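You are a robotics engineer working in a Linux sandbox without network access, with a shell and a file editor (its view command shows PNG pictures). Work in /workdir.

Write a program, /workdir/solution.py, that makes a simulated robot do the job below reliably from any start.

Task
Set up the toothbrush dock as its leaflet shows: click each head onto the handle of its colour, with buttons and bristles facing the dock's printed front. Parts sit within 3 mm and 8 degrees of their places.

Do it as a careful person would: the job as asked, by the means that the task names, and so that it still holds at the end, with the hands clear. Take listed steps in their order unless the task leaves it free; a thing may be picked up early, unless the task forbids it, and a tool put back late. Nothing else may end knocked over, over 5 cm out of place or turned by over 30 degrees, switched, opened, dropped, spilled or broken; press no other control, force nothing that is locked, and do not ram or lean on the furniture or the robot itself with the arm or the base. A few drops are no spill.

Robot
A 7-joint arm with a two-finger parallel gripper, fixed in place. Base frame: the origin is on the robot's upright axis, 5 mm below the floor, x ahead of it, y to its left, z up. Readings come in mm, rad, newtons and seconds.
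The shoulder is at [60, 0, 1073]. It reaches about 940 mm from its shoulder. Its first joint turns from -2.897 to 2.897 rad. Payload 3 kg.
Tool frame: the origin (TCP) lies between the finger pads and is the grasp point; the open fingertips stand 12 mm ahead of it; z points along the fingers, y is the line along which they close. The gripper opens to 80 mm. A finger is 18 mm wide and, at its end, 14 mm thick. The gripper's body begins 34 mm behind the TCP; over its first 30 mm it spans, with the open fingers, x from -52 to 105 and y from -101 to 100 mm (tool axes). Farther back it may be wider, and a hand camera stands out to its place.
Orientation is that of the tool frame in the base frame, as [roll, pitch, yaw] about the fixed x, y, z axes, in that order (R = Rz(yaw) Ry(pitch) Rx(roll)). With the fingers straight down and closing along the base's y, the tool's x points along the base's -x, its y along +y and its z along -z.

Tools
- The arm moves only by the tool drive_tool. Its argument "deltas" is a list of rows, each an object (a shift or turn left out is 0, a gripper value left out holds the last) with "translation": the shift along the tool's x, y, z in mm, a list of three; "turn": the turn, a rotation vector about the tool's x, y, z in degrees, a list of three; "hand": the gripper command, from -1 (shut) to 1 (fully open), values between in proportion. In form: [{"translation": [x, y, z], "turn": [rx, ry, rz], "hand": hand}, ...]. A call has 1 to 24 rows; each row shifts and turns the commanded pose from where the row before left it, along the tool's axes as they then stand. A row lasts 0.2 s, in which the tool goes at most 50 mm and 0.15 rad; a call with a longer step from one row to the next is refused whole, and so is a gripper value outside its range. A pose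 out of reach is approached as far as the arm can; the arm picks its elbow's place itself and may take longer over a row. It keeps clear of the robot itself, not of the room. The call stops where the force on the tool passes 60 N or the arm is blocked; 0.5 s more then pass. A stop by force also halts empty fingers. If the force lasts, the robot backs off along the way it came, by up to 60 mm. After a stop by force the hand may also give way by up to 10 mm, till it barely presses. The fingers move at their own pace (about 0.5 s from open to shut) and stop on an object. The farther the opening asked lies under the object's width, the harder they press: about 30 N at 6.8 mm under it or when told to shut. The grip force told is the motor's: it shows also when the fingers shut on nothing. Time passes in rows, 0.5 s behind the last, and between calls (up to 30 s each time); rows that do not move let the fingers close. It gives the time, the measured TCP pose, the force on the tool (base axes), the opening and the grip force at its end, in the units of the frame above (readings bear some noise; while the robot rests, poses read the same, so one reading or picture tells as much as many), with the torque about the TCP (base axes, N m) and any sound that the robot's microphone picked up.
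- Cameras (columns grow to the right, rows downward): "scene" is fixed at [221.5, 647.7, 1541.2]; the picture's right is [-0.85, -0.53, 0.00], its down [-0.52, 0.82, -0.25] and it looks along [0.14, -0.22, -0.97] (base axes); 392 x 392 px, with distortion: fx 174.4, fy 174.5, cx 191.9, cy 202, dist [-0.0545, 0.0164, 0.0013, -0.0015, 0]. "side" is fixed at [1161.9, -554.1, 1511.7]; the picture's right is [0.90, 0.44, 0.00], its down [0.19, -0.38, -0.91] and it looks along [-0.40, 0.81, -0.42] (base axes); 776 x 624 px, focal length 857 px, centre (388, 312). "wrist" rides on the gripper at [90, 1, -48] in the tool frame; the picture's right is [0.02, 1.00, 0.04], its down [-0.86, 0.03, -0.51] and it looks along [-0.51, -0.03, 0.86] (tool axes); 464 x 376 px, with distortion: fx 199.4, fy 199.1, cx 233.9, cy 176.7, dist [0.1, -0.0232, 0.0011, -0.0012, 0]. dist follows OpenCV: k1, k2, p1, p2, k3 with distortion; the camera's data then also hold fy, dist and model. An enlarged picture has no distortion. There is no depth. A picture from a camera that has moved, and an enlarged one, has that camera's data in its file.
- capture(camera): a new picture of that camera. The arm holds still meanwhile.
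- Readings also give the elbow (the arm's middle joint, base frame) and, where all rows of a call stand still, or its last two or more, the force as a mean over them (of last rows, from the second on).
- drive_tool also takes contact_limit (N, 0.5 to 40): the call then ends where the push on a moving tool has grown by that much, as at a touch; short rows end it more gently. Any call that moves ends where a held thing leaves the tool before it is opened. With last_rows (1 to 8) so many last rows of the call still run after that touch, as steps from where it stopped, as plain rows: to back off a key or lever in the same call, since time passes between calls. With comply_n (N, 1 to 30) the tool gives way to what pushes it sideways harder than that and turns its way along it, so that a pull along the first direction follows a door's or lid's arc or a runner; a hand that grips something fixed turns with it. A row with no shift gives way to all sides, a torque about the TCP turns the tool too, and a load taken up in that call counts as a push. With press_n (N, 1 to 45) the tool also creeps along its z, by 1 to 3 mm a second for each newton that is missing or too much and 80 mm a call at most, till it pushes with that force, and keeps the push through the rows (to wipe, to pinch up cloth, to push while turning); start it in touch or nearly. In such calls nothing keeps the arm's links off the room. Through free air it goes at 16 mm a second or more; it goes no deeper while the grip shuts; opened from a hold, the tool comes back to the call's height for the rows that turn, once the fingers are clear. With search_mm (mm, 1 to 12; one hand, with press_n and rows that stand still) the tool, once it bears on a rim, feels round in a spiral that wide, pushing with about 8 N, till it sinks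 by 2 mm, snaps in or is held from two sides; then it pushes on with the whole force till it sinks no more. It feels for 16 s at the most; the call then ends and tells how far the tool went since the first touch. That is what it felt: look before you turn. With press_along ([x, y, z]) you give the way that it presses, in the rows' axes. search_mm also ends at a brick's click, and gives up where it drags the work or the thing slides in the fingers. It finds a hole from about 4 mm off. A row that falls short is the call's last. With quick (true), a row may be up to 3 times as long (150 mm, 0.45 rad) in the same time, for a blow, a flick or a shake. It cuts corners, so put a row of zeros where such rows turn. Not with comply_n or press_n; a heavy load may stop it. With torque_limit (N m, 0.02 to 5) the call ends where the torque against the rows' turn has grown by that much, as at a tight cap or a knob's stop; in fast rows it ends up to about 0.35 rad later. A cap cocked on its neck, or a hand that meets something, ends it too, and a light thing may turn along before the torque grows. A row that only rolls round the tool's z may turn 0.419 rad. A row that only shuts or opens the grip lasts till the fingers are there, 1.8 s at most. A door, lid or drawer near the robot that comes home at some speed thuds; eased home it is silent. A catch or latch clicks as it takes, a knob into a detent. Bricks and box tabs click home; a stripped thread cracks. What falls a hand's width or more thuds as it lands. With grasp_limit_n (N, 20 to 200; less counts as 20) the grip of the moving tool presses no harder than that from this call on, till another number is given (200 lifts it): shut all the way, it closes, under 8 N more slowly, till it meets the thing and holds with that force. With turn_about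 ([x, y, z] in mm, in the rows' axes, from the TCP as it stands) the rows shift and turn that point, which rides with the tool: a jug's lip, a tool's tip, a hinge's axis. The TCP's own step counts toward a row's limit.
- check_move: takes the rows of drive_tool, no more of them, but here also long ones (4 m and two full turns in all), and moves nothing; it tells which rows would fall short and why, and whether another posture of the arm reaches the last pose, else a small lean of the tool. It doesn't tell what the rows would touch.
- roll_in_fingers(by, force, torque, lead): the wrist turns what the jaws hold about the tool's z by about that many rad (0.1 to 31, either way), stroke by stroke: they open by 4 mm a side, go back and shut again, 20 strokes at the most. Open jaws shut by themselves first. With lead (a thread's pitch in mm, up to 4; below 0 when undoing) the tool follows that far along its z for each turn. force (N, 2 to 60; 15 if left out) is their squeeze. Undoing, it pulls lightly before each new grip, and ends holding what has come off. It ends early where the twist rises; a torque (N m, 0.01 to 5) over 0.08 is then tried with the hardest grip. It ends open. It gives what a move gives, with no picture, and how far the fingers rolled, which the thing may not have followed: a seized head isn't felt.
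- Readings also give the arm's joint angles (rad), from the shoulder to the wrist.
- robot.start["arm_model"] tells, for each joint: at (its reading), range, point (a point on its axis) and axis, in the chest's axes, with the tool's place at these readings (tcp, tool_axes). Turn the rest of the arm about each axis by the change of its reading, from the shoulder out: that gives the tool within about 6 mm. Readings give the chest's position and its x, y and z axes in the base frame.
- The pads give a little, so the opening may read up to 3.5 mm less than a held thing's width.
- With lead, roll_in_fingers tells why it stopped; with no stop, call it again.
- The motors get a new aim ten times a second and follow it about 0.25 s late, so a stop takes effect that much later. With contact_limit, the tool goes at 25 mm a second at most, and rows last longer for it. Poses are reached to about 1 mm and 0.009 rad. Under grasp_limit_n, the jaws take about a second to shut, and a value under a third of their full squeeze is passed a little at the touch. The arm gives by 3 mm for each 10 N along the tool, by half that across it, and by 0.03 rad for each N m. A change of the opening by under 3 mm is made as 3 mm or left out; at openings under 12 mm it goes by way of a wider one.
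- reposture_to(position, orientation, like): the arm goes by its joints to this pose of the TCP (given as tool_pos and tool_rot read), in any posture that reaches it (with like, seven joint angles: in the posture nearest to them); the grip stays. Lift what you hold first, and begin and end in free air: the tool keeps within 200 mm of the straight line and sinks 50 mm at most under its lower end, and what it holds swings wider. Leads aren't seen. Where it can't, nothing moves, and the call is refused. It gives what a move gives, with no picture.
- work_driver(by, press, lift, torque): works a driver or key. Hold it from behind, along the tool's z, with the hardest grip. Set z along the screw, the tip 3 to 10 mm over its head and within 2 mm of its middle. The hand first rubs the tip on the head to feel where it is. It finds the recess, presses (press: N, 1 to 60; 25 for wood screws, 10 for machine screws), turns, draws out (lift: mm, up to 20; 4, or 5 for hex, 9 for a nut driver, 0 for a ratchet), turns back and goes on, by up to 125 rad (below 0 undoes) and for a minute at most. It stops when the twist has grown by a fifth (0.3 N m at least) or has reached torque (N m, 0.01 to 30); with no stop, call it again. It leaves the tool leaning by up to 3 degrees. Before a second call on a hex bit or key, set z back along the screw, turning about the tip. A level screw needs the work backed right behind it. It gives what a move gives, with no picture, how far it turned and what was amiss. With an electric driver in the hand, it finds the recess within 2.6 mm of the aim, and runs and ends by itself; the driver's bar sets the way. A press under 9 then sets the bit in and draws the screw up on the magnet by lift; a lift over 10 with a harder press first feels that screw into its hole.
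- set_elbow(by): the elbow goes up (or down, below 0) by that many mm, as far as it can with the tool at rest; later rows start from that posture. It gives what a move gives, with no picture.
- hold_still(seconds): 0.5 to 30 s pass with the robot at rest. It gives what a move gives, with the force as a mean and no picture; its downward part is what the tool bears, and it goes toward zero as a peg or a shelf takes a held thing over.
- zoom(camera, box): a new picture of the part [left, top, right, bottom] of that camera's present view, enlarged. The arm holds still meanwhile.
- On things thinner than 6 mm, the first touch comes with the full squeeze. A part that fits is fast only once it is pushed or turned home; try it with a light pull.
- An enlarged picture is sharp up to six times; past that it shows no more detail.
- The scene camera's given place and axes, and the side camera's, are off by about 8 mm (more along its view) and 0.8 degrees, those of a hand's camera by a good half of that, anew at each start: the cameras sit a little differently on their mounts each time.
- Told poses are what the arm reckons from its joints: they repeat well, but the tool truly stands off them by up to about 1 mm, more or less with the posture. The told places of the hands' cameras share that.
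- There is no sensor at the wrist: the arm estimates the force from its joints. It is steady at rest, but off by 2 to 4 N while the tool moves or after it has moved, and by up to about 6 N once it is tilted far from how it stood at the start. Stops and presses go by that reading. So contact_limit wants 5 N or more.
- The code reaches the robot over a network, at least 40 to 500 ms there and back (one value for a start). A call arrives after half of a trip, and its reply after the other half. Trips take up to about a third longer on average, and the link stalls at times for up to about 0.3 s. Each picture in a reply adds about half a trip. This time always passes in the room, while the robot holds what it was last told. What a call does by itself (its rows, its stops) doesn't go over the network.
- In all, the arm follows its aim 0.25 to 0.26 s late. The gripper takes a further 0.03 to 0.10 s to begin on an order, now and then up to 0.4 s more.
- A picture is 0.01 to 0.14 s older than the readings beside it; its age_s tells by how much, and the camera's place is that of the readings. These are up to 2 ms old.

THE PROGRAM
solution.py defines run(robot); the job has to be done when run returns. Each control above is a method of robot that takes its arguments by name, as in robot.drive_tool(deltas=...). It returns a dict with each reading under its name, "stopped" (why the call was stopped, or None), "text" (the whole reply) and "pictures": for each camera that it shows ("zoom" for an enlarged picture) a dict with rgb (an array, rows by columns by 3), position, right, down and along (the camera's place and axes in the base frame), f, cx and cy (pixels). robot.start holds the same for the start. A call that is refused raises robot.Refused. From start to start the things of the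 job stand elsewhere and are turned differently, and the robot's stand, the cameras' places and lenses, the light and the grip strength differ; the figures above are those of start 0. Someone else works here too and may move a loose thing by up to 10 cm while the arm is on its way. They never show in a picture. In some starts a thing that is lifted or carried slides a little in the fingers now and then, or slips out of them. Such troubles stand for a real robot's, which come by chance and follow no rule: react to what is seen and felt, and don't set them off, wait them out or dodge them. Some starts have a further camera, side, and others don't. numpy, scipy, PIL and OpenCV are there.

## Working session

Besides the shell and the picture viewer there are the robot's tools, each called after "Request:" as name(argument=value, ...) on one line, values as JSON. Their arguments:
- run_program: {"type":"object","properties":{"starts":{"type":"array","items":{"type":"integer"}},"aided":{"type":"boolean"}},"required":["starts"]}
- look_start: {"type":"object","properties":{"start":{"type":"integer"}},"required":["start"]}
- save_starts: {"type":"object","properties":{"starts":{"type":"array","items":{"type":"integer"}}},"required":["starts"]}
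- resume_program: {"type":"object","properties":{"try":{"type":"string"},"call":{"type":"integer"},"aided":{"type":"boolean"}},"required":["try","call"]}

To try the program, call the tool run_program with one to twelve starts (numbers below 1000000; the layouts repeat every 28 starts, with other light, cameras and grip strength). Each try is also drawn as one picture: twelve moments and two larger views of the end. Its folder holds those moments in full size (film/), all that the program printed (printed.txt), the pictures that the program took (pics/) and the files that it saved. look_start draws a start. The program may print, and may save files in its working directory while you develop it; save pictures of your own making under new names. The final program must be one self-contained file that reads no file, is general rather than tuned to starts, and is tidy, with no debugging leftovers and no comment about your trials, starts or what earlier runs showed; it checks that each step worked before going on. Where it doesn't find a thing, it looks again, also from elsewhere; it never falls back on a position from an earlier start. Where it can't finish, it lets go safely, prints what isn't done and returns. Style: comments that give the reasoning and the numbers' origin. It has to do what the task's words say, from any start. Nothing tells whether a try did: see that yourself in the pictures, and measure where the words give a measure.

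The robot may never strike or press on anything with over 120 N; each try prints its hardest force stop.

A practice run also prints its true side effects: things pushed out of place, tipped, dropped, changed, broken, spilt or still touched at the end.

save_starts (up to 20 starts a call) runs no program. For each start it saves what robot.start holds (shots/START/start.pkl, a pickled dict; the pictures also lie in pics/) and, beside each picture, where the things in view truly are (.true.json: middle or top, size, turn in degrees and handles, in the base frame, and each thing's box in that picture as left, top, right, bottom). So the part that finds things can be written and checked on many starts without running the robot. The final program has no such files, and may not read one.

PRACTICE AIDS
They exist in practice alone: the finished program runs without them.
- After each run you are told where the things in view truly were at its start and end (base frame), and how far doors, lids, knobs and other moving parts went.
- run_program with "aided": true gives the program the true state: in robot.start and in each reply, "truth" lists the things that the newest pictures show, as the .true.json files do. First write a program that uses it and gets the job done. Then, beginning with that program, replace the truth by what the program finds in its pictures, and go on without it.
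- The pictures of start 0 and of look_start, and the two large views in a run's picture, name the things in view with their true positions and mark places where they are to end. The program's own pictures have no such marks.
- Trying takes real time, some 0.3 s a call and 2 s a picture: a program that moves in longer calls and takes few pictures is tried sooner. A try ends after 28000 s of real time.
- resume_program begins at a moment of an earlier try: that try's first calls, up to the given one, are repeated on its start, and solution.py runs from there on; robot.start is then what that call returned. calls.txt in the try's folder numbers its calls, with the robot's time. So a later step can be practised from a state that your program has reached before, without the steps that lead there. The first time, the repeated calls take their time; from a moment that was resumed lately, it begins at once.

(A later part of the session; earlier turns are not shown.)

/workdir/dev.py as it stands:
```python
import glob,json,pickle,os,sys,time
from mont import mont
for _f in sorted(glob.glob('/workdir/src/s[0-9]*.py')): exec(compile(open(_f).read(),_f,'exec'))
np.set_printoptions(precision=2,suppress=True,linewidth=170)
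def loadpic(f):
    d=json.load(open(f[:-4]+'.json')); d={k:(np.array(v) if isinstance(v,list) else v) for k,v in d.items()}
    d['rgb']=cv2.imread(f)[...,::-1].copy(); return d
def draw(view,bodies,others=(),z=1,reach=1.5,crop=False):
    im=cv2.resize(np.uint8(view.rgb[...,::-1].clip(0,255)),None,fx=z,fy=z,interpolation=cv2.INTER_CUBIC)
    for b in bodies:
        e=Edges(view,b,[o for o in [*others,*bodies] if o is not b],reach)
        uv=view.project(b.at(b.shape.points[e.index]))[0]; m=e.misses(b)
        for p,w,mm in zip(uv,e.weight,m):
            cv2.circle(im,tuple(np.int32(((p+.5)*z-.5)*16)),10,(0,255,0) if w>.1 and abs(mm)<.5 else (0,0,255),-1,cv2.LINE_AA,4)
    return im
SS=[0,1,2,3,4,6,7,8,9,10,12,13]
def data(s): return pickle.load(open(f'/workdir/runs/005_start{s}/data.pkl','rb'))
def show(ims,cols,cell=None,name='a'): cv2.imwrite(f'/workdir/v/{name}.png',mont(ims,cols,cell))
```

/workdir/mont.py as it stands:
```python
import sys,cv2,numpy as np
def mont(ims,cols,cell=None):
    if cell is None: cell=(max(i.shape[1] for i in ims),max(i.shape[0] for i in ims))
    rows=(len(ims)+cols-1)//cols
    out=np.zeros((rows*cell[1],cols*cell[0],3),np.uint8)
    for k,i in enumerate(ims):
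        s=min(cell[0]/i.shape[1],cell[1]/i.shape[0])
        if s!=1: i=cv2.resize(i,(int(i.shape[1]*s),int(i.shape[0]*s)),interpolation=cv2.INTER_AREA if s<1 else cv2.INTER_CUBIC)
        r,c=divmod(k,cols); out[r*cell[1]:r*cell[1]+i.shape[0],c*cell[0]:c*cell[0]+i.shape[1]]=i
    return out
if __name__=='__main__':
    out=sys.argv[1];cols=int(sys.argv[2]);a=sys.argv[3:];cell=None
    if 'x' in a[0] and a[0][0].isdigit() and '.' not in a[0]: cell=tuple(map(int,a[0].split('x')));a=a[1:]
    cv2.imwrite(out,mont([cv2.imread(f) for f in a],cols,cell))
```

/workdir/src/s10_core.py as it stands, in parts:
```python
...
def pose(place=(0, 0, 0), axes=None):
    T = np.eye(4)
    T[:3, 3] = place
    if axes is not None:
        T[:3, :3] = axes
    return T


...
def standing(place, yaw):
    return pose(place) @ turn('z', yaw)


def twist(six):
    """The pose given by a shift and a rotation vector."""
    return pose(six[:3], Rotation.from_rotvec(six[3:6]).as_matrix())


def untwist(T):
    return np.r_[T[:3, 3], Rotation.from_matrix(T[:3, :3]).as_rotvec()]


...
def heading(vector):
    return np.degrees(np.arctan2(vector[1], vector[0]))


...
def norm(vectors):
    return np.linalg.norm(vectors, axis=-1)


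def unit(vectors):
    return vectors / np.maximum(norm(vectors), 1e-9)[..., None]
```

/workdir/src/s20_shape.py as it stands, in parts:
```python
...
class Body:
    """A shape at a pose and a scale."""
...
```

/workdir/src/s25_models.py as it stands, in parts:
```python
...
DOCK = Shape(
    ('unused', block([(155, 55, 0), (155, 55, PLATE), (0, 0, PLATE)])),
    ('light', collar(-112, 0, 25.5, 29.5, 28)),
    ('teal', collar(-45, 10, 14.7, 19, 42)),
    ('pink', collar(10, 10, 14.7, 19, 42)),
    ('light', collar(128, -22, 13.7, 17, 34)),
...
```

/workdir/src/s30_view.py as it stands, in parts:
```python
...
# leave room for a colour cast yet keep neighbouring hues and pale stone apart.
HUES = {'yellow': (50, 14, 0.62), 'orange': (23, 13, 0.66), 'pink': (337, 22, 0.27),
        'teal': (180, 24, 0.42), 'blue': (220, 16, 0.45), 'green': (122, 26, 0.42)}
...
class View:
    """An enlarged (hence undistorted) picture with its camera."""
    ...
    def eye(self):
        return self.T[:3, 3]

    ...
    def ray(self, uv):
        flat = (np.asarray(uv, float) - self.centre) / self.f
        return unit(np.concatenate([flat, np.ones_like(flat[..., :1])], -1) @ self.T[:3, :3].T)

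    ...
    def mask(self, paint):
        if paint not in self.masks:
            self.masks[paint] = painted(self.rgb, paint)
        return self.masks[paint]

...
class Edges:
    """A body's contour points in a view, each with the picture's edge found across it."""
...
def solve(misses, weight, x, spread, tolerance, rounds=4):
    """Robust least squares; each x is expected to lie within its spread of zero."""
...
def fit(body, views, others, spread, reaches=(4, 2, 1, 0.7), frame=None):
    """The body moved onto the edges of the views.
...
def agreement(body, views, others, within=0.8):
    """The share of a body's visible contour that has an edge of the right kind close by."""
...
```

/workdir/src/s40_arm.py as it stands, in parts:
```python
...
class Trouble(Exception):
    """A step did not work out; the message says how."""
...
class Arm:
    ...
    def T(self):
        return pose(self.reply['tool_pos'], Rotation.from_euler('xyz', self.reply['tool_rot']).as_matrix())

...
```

View /workdir/v/a.png

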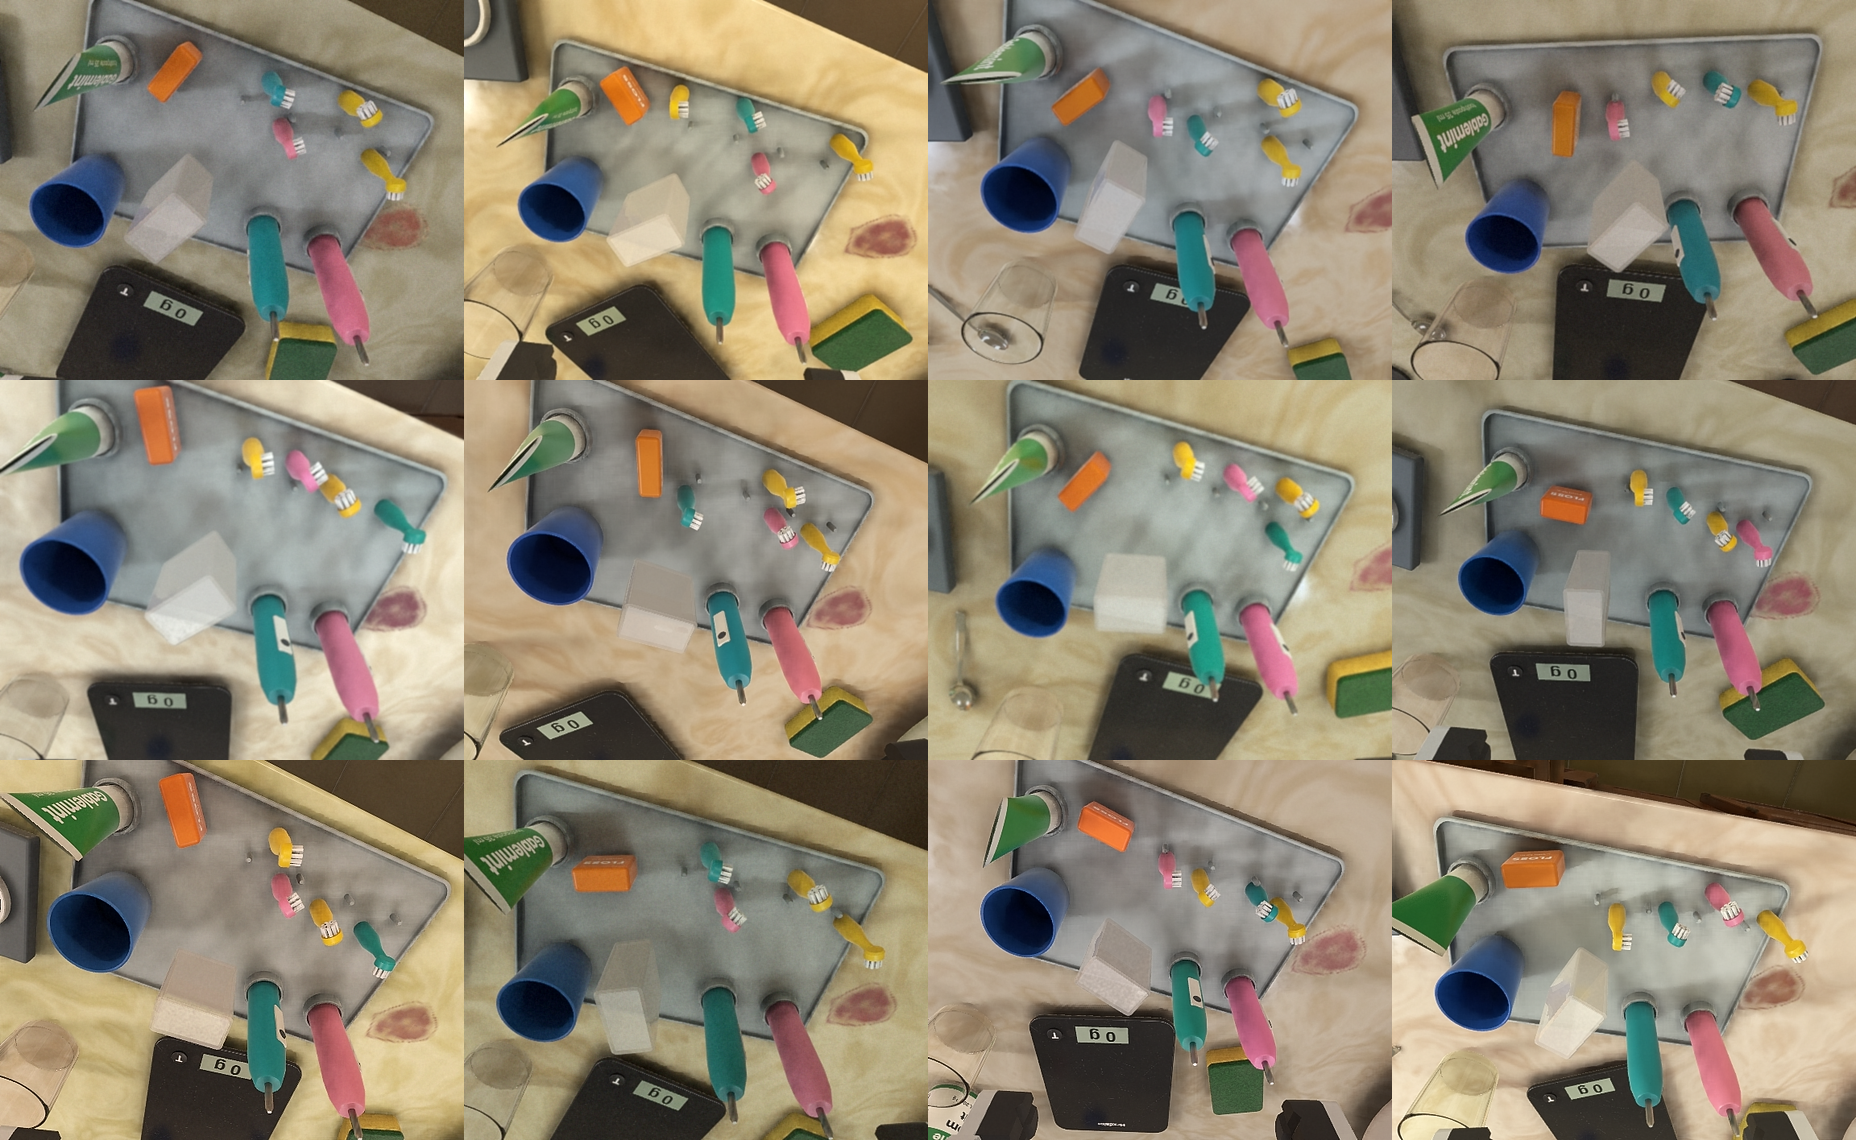

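View /workdir/v/b.png

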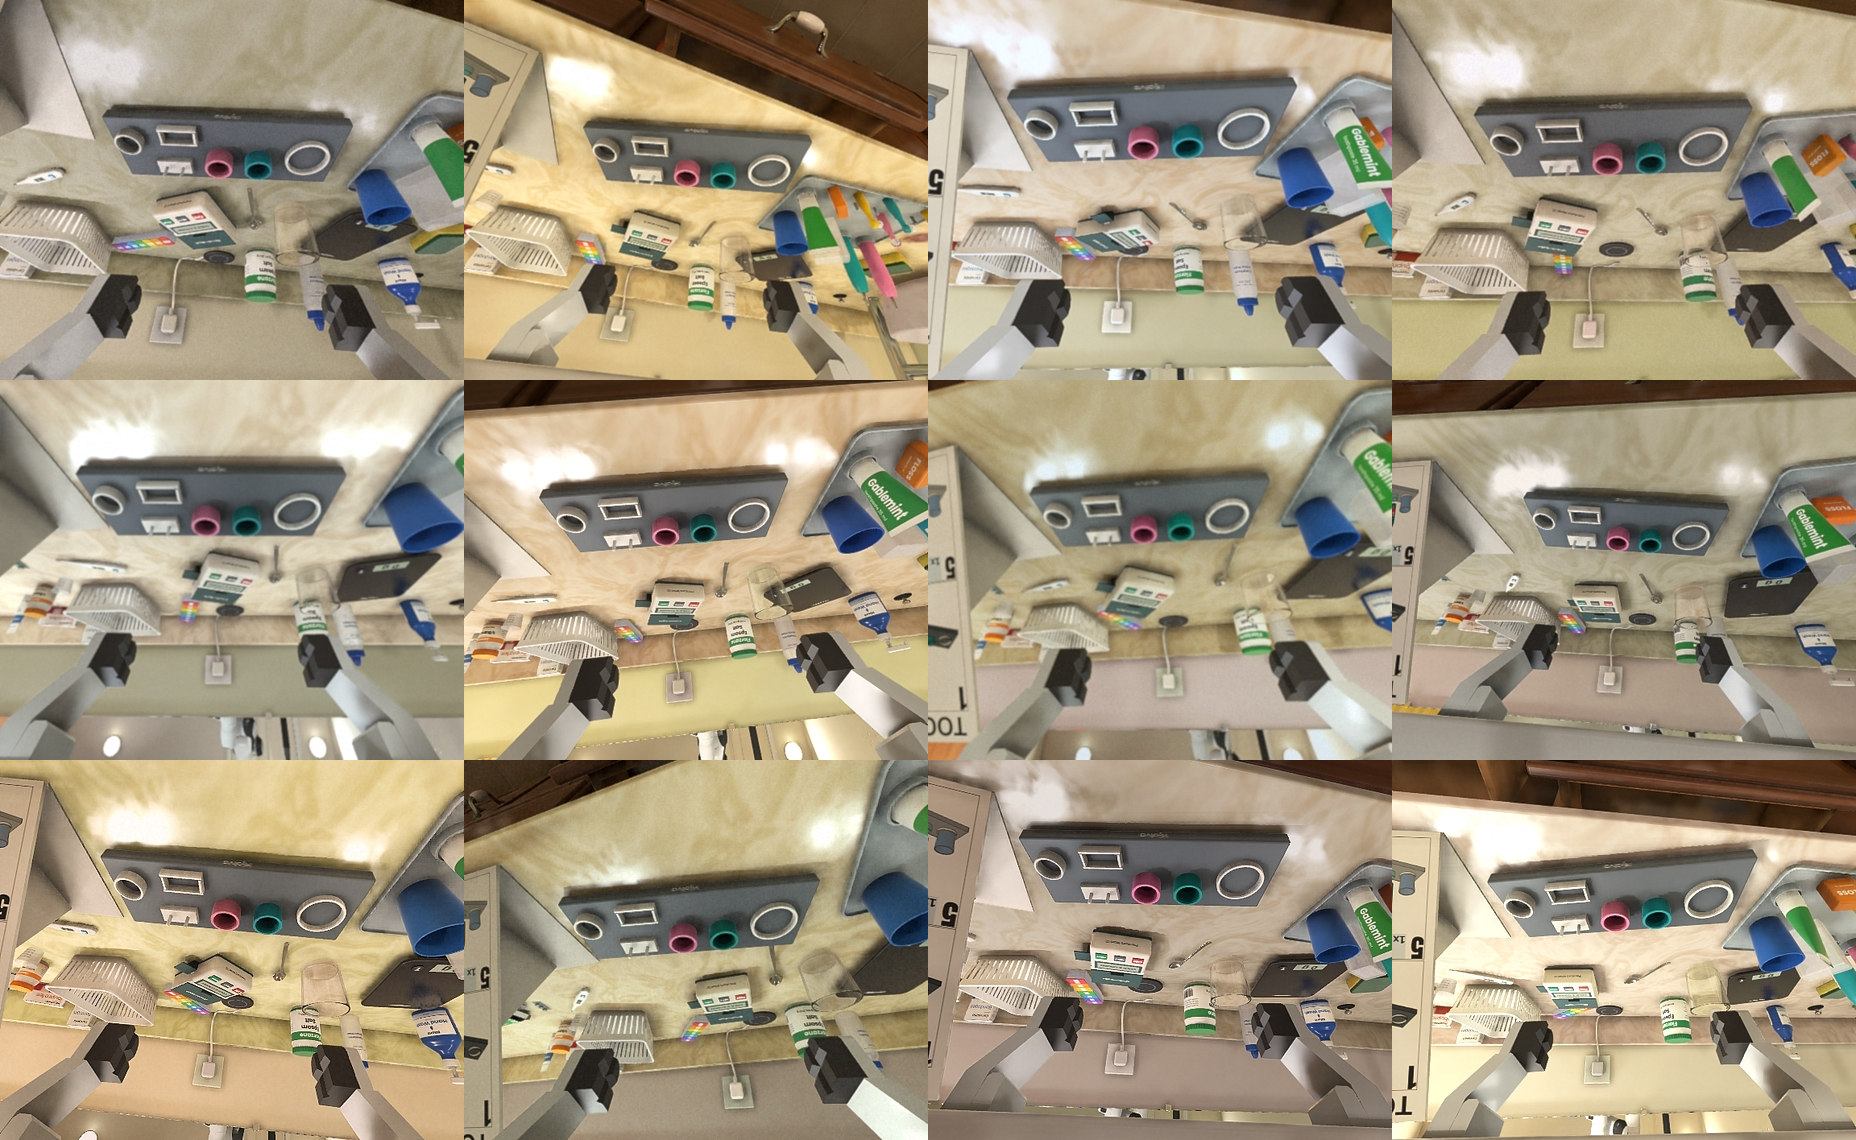

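```bash
cd /workdir; sed -i "s/'pink': (337, 22, 0.27)/'pink': (337, 24, 0.22)/" src/s30_view.py; cat > src/s35_find.py <<'E'
# ----------------------------------------------------------------------------
# Finding things in pictures
# ----------------------------------------------------------------------------

def blobs(view, paint, least=12):
    """Middles and areas of the patches of one colour, largest first."""
    _, _, stats, middles = cv2.connectedComponentsWithStats(np.uint8(view.mask(paint) > 0.5))
    areas = stats[:, cv2.CC_STAT_AREA]
    return [(middles[k], areas[k]) for k in 1 + np.argsort(-areas[1:])[:12] if areas[k] >= least]


def find_dock(view):
    """(agreement, dock) from one view, by the pair of coloured sockets.

    One view cannot tell size from distance, so the dock is taken at scale 1."""
    best = (0.0, None)
    for (pink, a), (teal, b) in itertools.product(blobs(view, 'pink'), blobs(view, 'teal')):
        rays = view.ray([pink, teal])
        gap = norm(pink - teal) / np.sqrt(max(a, b))    # 55 mm apart, about 35 mm across
        if not (0.3 < a / b < 3.3 and 0.6 < gap < 3 and rays[:, 2].max() < -0.1):
            continue
        rays /= -rays[:, 2:]
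        pink_at, teal_at = view.eye + rays * 55 / norm(rays[0] - rays[1])
        dock = Body(DOCK, standing(pink_at, heading(pink_at - teal_at)) @ pose((-10, -10, -34)))
        dock = fit(dock, [view], [], (20, 20, 30, 0, 0, 0.1, 0), (8, 5, 3, 2))
        best = max(best, (agreement(dock, [view], []), dock), key=lambda found: found[0])
    return best


def crossing(eyes, points):
    """The place nearest to the sight lines from the eyes through the points."""
    across = [np.eye(3) - np.outer(d, d) for d in unit(np.subtract(points, eyes))]
    return np.linalg.solve(sum(across), sum(a @ eye for a, eye in zip(across, eyes)))


def calibrate(views, dock):
    """The hand camera's true seat, and the dock, such that all views agree on the dock.

    The told seat is some 5 mm and half a degree off, far more than the seats' play."""
    def trial(x):
        return twist(x[:6]), Body(DOCK, dock.T @ twist(x[6:12]), dock.scale * (1 + x[12]))

    def misses(x):
        mount, body = trial(x)
        return np.concatenate([e.misses(body, e.view.told @ mount) for e in edges])

    edges = []
    for view in views:    # each view finds its edges by a fit of its own
        alone = fit(dock, [view], [], (10, 10, 10, 0.02, 0.02, 0.05, 0), (9, 7, 5, 3, 2, 1))
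        if agreement(alone, [view], []) < 0.6:
            alone = fit(find_dock(view)[1] or alone, [view], [], (5, 5, 5, 0.02, 0.02, 0.02, 0))
        if agreement(alone, [view], []) > 0.6:
            edges.append(Edges(view, alone, [], 0.8))
    if len(edges) < 4:
        raise Trouble('the dock shows in too few views to calibrate the hand camera')
    x = np.zeros(13)
    spread = np.array([5, 5, 6, 0.01, 0.01, 0.01, 20, 20, 20, 0.001, 0.001, 0.1, 0.1])
    for tolerance in (10, 3, 1):
        x = solve(misses, np.concatenate([e.weight for e in edges]), x, spread, tolerance)
    return trial(x)


E
cat > /tmp/t1.py <<'E'
import sys; sys.path.insert(0,'/workdir')
from dev import *
out={}
for s in SS:
    d=data(s); t0=time.time()
    dk=[t for t in d['start']['truth'] if t['name']=='toothbrush dock'][0]
    W=[View(v['pic']) for v in d['views'] if v['tag']=='wide']; V=[View(v['pic']) for v in d['views'] if v['tag']=='dock']
    F=[find_dock(v) for v in W]
    c=crossing([v.eye for v in W[:2]],[f[1].T[:3,3] for f in F[:2]]); sc=norm(c-W[0].eye)/norm(F[0][1].T[:3,3]-W[0].eye)
    dock=Body(DOCK,pose(c,F[0][1].T[:3,:3]),sc)
    mount,dock2=calibrate(V,dock); m2,_=calibrate(W,dock); out[s]=(mount,dock2.T,dock2.scale)
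    print(s,np.array([f[0] for f in F]),round(sc,3),round(dock2.scale,4),round(dk['size'][0]/310,4),dock2.T[:3,3]-[*dk['centre'][:2],dk['foot_top_z'][0]],round(heading(dock2.T[:3,0])-dk['yaw'],1),untwist(mount)*[1,1,1,1e3,1e3,1e3],(untwist(m2)-untwist(mount))[:3],round(time.time()-t0,1))
    for v in V: v.T=v.told@mount
    print('    ',*[fit(dock2,[v],[],(3,3,3,0,0,0,0),(1.5,.8)).T[:3,3]-dock2.T[:3,3] for v in V])
pickle.dump(out,open('/workdir/v/cal.pkl','wb'))
E
python3 /tmp/t1.py
```

```text
0 [0.82 0.74 0.86 0.92 0.85] 1.008 1.0009 0.9903 [0.25 0.8  1.22] -0.4 [ 0.89  1.68  1.5   3.99  4.47 -0.04] [-0.11  0.18 -1.89] 0.9
     [ 0.    0.03 -0.2 ] [-0.1  -0.23  0.25] [-0.    0.14  0.15] [ 0.23 -0.11  0.13] [-0.21 -0.06 -0.15]
1 [0.85 0.76 0.87 0.91 0.83] 0.966 0.9966 0.9968 [-0.33 -0.37  0.05] -0.1 [ -2.88   3.9  -11.58  -3.9   -2.29  -3.37] [ 0.11 -0.25 -0.23] 1.0
     [-0.2   0.07  0.01] [ 0.1  -0.11  0.13] [ 0.02 -0.08  0.05] [ 0.04 -0.04 -0.11] [-0.02  0.05 -0.05]
2 [0.85 0.81 0.88 0.94 0.92] 0.999 0.977 0.9742 [-0.34  0.77  1.66] -0.4 [ 0.75  2.09  8.89 -1.08  2.67 -0.67] [-0.74  1.65 -4.33] 0.8
     [ 0.05 -0.12 -0.24] [-0.16 -0.11  0.18] [ 0.13  0.1  -0.02] [ 0.06 -0.01  0.27] [-0.05 -0.01 -0.08]
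3 [0.8  0.76 0.88 0.93 0.87] 1.008 1.0002 0.9968 [-0.36  0.37  0.51] -0.3 [-2.79  1.41  2.47  5.35 -2.03 -4.04] [-0.26  0.06 -0.51] 0.9
     [ 0.   -0.   -0.02] [-0.22 -0.08  0.21] [ 0.14 -0.04 -0.19] [ 0.21 -0.15  0.2 ] [-0.07 -0.01 -0.01]
4 [0.87 0.76 0.86 0.86 0.83] 1.065 1.0413 1.0484 [-0.46  0.31 -2.4 ] 0.7 [-0.92 -1.43  8.92  3.27  3.62  4.32] [ 0.    1.34 -2.56] 0.8
     [-0.11  0.   -0.  ] [ 0.23  0.14 -0.33] [ 0.16 -0.01  0.04] [ 0.15 -0.18  0.34] [-0.05  0.09  0.07]
6 [0.82 0.72 0.9  0.89 0.91] 0.966 0.9619 0.9581 [0.24 0.36 0.33] -0.6 [-0.36 -0.97  3.39 -2.17  3.31 -1.63] [0.05 0.52 0.15] 0.9
     [-0.24  0.16 -0.27] [ 0.06 -0.36  0.23] [ 0.31 -0.02 -0.15] [ 0.01  0.01 -0.12] [-0.07  0.12  0.1 ]
7 [0.85 0.76 0.86 0.86 0.82] 0.964 0.9327 0.929 [ 0.4  -0.51  0.4 ] 0.4 [-1.74 -2.05  7.71  2.73 -7.8   2.97] [ 0.28  1.39 -4.67] 0.9
     [-0.05  0.12 -0.14] [ 0.28  0.08 -0.35] [-0.11  0.14  0.68] [ 0.1  -0.08 -0.18] [-0.03  0.13  0.22]
8 [0.87 0.73 0.85 0.9  0.86] 0.916 0.939 0.9452 [ 0.29  0.08 -0.21] -0.5 [-1.86  0.19 -9.19  4.81  0.93  0.77] [-0.33 -0.03  0.32] 1.0
     [-0.08  0.01  0.33] [-0.08 -0.1   0.18] [-0.04 -0.02 -0.12] [-0.04  0.06 -0.25] [-0.05 -0.07 -0.18]
9 [0.85 0.83 0.92 0.94 0.93] 1.065 1.0389 1.0387 [-0.46  0.48  0.64] 0.4 [ 1.28 -0.31  8.28  2.86 -6.27 -2.07] [ 0.28  1.46 -3.72] 1.0
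     [-0.01 -0.16 -0.05] [-0.08  0.    0.01] [0.09 0.06 0.05] [-0.1   0.21 -0.04] [ 0.01 -0.04 -0.04]
10 [0.8  0.77 0.89 0.9  0.91] 1.065 1.0598 1.0452 [0.94 0.33 2.  ] 0.3 [ 1.61  3.82  1.68  6.87 -1.78  4.38] [-0.08  0.06 -1.14] 1.0
     [ 0.03  0.01 -0.16] [-0.25  0.01  0.19] [-0.08  0.03  0.45] [-0.01  0.02 -0.26] [-0.08  0.06 -0.12]
12 [0.79 0.74 0.86 0.9  0.93] 0.958 0.9599 0.9613 [ 0.01 -0.34 -1.51] -0.3 [ 0.65  7.54  1.47 -5.51  1.9   2.01] [-0.6   0.5   0.26] 1.2
     [ 0.17 -0.24  0.21] [-0.1   0.23 -0.09] [-0.17  0.09  0.07] [-0.16  0.2  -0.37] [ 0.06 -0.04  0.09]
13 [0.82 0.76 0.86 0.94 0.91] 1.033 1.0645 1.0645 [-0.06  0.27 -0.6 ] 0.4 [  4.12  -2.3  -11.31  -2.44  -3.68  -4.94] [ 0.03 -0.02 -0.34] 1.0
     [-0.08  0.01  0.14] [-0.07  0.04  0.01] [ 0.03 -0.1   0.05] [-0.01  0.03 -0.16] [-0.    0.02 -0.06]
```

```bash
cd /workdir && wc -l src/*.py dev.py && cat src/s10_core.py src/s20_shape.py src/s25_models.py
```

```text
   71 src/s10_core.py
   85 src/s20_shape.py
   63 src/s25_models.py
  196 src/s30_view.py
   62 src/s35_find.py
  115 src/s40_arm.py
   19 src/x1.py
   31 src/x2.py
   33 src/xbase.py
   18 dev.py
  693 total
import itertools

import cv2
import numpy as np
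from scipy.spatial.transform import Rotation

UP = np.array([0.0, 0.0, 1.0])


# ----------------------------------------------------------------------------
# Poses: 4 x 4 matrices, in mm
# ----------------------------------------------------------------------------

def pose(place=(0, 0, 0), axes=None):
    T = np.eye(4)
    T[:3, 3] = place
    if axes is not None:
        T[:3, :3] = axes
    return T


def turn(axis, degrees):
    return pose(axes=Rotation.from_euler(axis, degrees, degrees=True).as_matrix())


def standing(place, yaw):
    return pose(place) @ turn('z', yaw)


def twist(six):
    """The pose given by a shift and a rotation vector."""
    return pose(six[:3], Rotation.from_rotvec(six[3:6]).as_matrix())


def untwist(T):
    return np.r_[T[:3, 3], Rotation.from_matrix(T[:3, :3]).as_rotvec()]


def inverse(T):
    return pose(-T[:3, :3].T @ T[:3, 3], T[:3, :3].T)


def carry(T, points):
    return np.asarray(points, float) @ T[:3, :3].T + T[:3, 3]


def shifted(T, shift):
    return pose(shift) @ T


def heading(vector):
    return np.degrees(np.arctan2(vector[1], vector[0]))


def wrap(degrees, period=360.0):
    return (degrees + period / 2) % period - period / 2


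def lean(T):
    """Degrees between a pose's z and the upright."""
    return np.degrees(np.arccos(np.clip(T[2, 2], -1, 1)))


def norm(vectors):
    return np.linalg.norm(vectors, axis=-1)


def unit(vectors):
    return vectors / np.maximum(norm(vectors), 1e-9)[..., None]


# ----------------------------------------------------------------------------
# Shapes: skins stretched over rings of points
# ----------------------------------------------------------------------------

def oval(rx, ry, z, count=32):
    angle = np.arange(count) * 2 * np.pi / count
    return np.c_[rx * np.cos(angle), ry * np.sin(angle), np.full(count, float(z))]


def oblong(hx, hy, z, corner=0.0):
    """A rectangle by its half sizes, with corners of the given radius."""
    steps = (0, 30, 60, 90) if corner else (0,)
    return np.array([[sx * (hx - corner) + corner * np.cos(np.radians(90 * k + a)),
                      sy * (hy - corner) + corner * np.sin(np.radians(90 * k + a)), z]
                     for k, (sx, sy) in enumerate(((1, 1), (-1, 1), (-1, -1), (1, -1)))
                     for a in steps])


def lathe(profile, at=(0, 0, 0), count=32):
    """Rings of a round thing from (radius, height) pairs: up the outside, then inward."""
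    return np.array([oval(r, r, z, count) for r, z in profile]) + at


def block(profile, at=(0, 0, 0)):
    return np.array([oblong(*level) for level in profile]) + at


class Shape:
    """Skins, each (paint, rings), kept as faces that hide things and as points on edges."""

    def __init__(self, *skins, spacing=1.5, creases=False):
        quads, marks = [], []
        for paint, rings in skins:
            ahead = np.roll(rings, -1, axis=1)
            normal = unit(np.cross(ahead[1:] - rings[:-1], rings[1:] - ahead[:-1]))
            quads.append(np.stack([rings[:-1], ahead[:-1], ahead[1:], rings[1:]], 2).reshape(-1, 4, 3))
            # Past an open end there is no face; the end itself is a border of the paint.
            nothing = np.zeros_like(normal[:1])
            below, above = np.r_[nothing, normal], np.r_[normal, nothing]
            outward = below + above
            outward[0], outward[-1] = rings[0] - rings[1], rings[-1] - rings[-2]
            beside = np.roll(normal, 1, axis=1)
            for edges in ((rings, ahead, below, above, outward),
                          (rings[:-1], rings[1:], beside, normal, beside + normal)):
                a, b, one, other, out = (e.reshape(-1, 3) for e in edges)
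                count = np.ceil(norm(b - a) / spacing - 0.05).astype(int)
                k = np.repeat(np.arange(len(a)), count)
                share = (np.arange(len(k)) - (np.cumsum(count) - count)[k] + 0.5) / count[k]
                marks.append((a[k] + share[:, None] * (b - a)[k], unit(b - a)[k], one[k], other[k],
                              unit(out)[k], np.full(len(k), paint, object)))
        self.quads = np.concatenate(quads)
        self.points, self.along, self.one, self.other, self.outward, self.paint = (
            np.concatenate(column) for column in zip(*marks))
        self.crease = (np.sum(self.one * self.other, 1) < 0.5) & creases
        self.low, self.high = self.points.min(0), self.points.max(0)

    def outline(self, eye):
        """Indices of the edge points that show as a contour from eye (own frame)."""
        sight = eye - self.points
        one, other = np.sum(sight * self.one, 1) > 0, np.sum(sight * self.other, 1) > 0
        return np.flatnonzero((one != other) | (one & self.crease))


class Body:
    """A shape at a pose and a scale."""

    def __init__(self, shape, T=None, scale=1.0):
        self.shape, self.T, self.scale = shape, T, scale

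    def at(self, points):
        return carry(self.T, np.asarray(points, float) * self.scale)

    def own(self, points):
        return carry(inverse(self.T), points) / self.scale

    def moved(self, T):
        return Body(self.shape, T, self.scale)

    def middle(self):
        return self.at((self.shape.low + self.shape.high) / 2)

    def corners(self):
        return self.at(list(itertools.product(*zip(self.shape.low, self.shape.high))))


# ----------------------------------------------------------------------------
# The product, measured from enlarged pictures for a dock 310 mm long. The whole
# set shares one scale, which is measured anew in each run. Every frame has its
# origin under the thing's middle, z up, and the front toward -y.
# ----------------------------------------------------------------------------

PLATE = 20.0       # the dock's top
TRAY_FLOOR = 4.0   # the tray's floor over the counter


def collar(x, y, inner, outer, top, foot=PLATE):
    return lathe([(outer, foot), (outer, top - 0.6), (outer - 0.6, top), (inner + 0.6, top),
                  (inner, top - 0.6), (inner, foot)], (x, y, 0), 48)


def facing_front(profile, height):
    """Rings of a round thing whose axis points to the front at this height."""
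    return carry(pose((0, 0, height)) @ turn('x', 90), lathe(profile, count=24))


DOCK = Shape(
    ('unused', block([(155, 55, 0), (155, 55, PLATE), (0, 0, PLATE)])),
    ('light', collar(-112, 0, 25.5, 29.5, 28)),
    ('teal', collar(-45, 10, 14.7, 19, 42)),
    ('pink', collar(10, 10, 14.7, 19, 42)),
    ('light', collar(128, -22, 13.7, 17, 34)),
    ('light', block([(23.8, 12.8, PLATE), (23.8, 12.8, 29.2), (23, 12, 30), (20.6, 9.6, 30),
                     (19.8, 8.8, 29.2), (19.8, 8.8, PLATE)], (62, -33, 0))),
    ('light', block([(24.9, 12.9, PLATE), (24.9, 12.9, 26.5), (23.9, 11.9, 28), (0, 0, 28)], (76, 24, 0))),
    *[('any', lathe([(2.35, 28), (2.35, 44), (1.2, 46), (0, 46)], (x, 24, 0), 16)) for x in (64, 88)],
    spacing=3)


def head_shape(paint):
    return Shape(
        (paint, lathe([(0, 0), (6.9, 0), (7, 24), (3.6, 42), (3.2, 55)])),
        (paint, facing_front([(0, -3.5), (5.3, -3.5), (6.5, -2), (6.5, 2.7), (0, 2.7)], 60)),
        ('any', facing_front([(5.4, 2.7), (5.4, 9.3), (0, 9.3)], 60)),
        spacing=1)


def handle_shape(paint):
    return Shape(
        (paint, lathe([(0, 0), (12.5, 0), (14, 2), (14, 95), (12.5, 108), (9, 121), (8, 122), (0, 122)])),
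        ('any', lathe([(2.5, 122), (2.5, 141.5), (1.2, 144), (0, 144)], count=16)),
        ('any', carry(pose((0, 0, 68)) @ turn('x', 90), block([(5, 22, 13), (5, 22, 14.6), (0, 0, 14.6)]))))


CUP = Shape(('blue', lathe([(0, 0), (24, 0), (28.5, 72), (26.5, 72), (22, 3), (0, 3)], count=48)))
FLOSS = Shape(('orange', block([(0.1, 0.1, 0, 0.1), (16, 5, 0, 0.5), (18.2, 7.2, 0.8, 2.2), (19, 8, 3, 3),
                                (19, 8, 41, 3), (18.2, 7.2, 43.2, 2.2), (16, 5, 44, 0.5), (0.1, 0.1, 44, 0.1)])))
TUBE = Shape(('any', np.array([oval(0, 0, 0), oval(13, 13, 0), oval(13, 13, 18), oval(14, 12, 38)])),
             ('green', np.array([oval(14, 12, 38), oval(17, 7.5, 72), oval(19.6, 1.6, 106)])),
             ('any', block([(20, 1, 106), (20, 1, 112), (0, 0, 112)])))
COVER = Shape(('any', block([(28.5, 16.5, 0), (28.5, 16.5, 82), (0, 0, 82)])), creases=True)

# A finger with its pad's face at y = 0, in the tool's axes; a little oversize, since it
# serves to mask what the finger hides.
FINGER = Shape(('unused', np.array([oblong(hx, (y1 - y0) / 2, z) + (0, (y0 + y1) / 2, 0) for hx, y0, y1, z in (
    (12, 7, 27, -34), (12, 7, 27, -22), (12, 15, 27, -21.9), (10.5, 8, 17, -7.1), (10, -0.8, 16, -7),
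    (10, -0.8, 16, 13), (0, 8, 8, 13))])), spacing=20)
```

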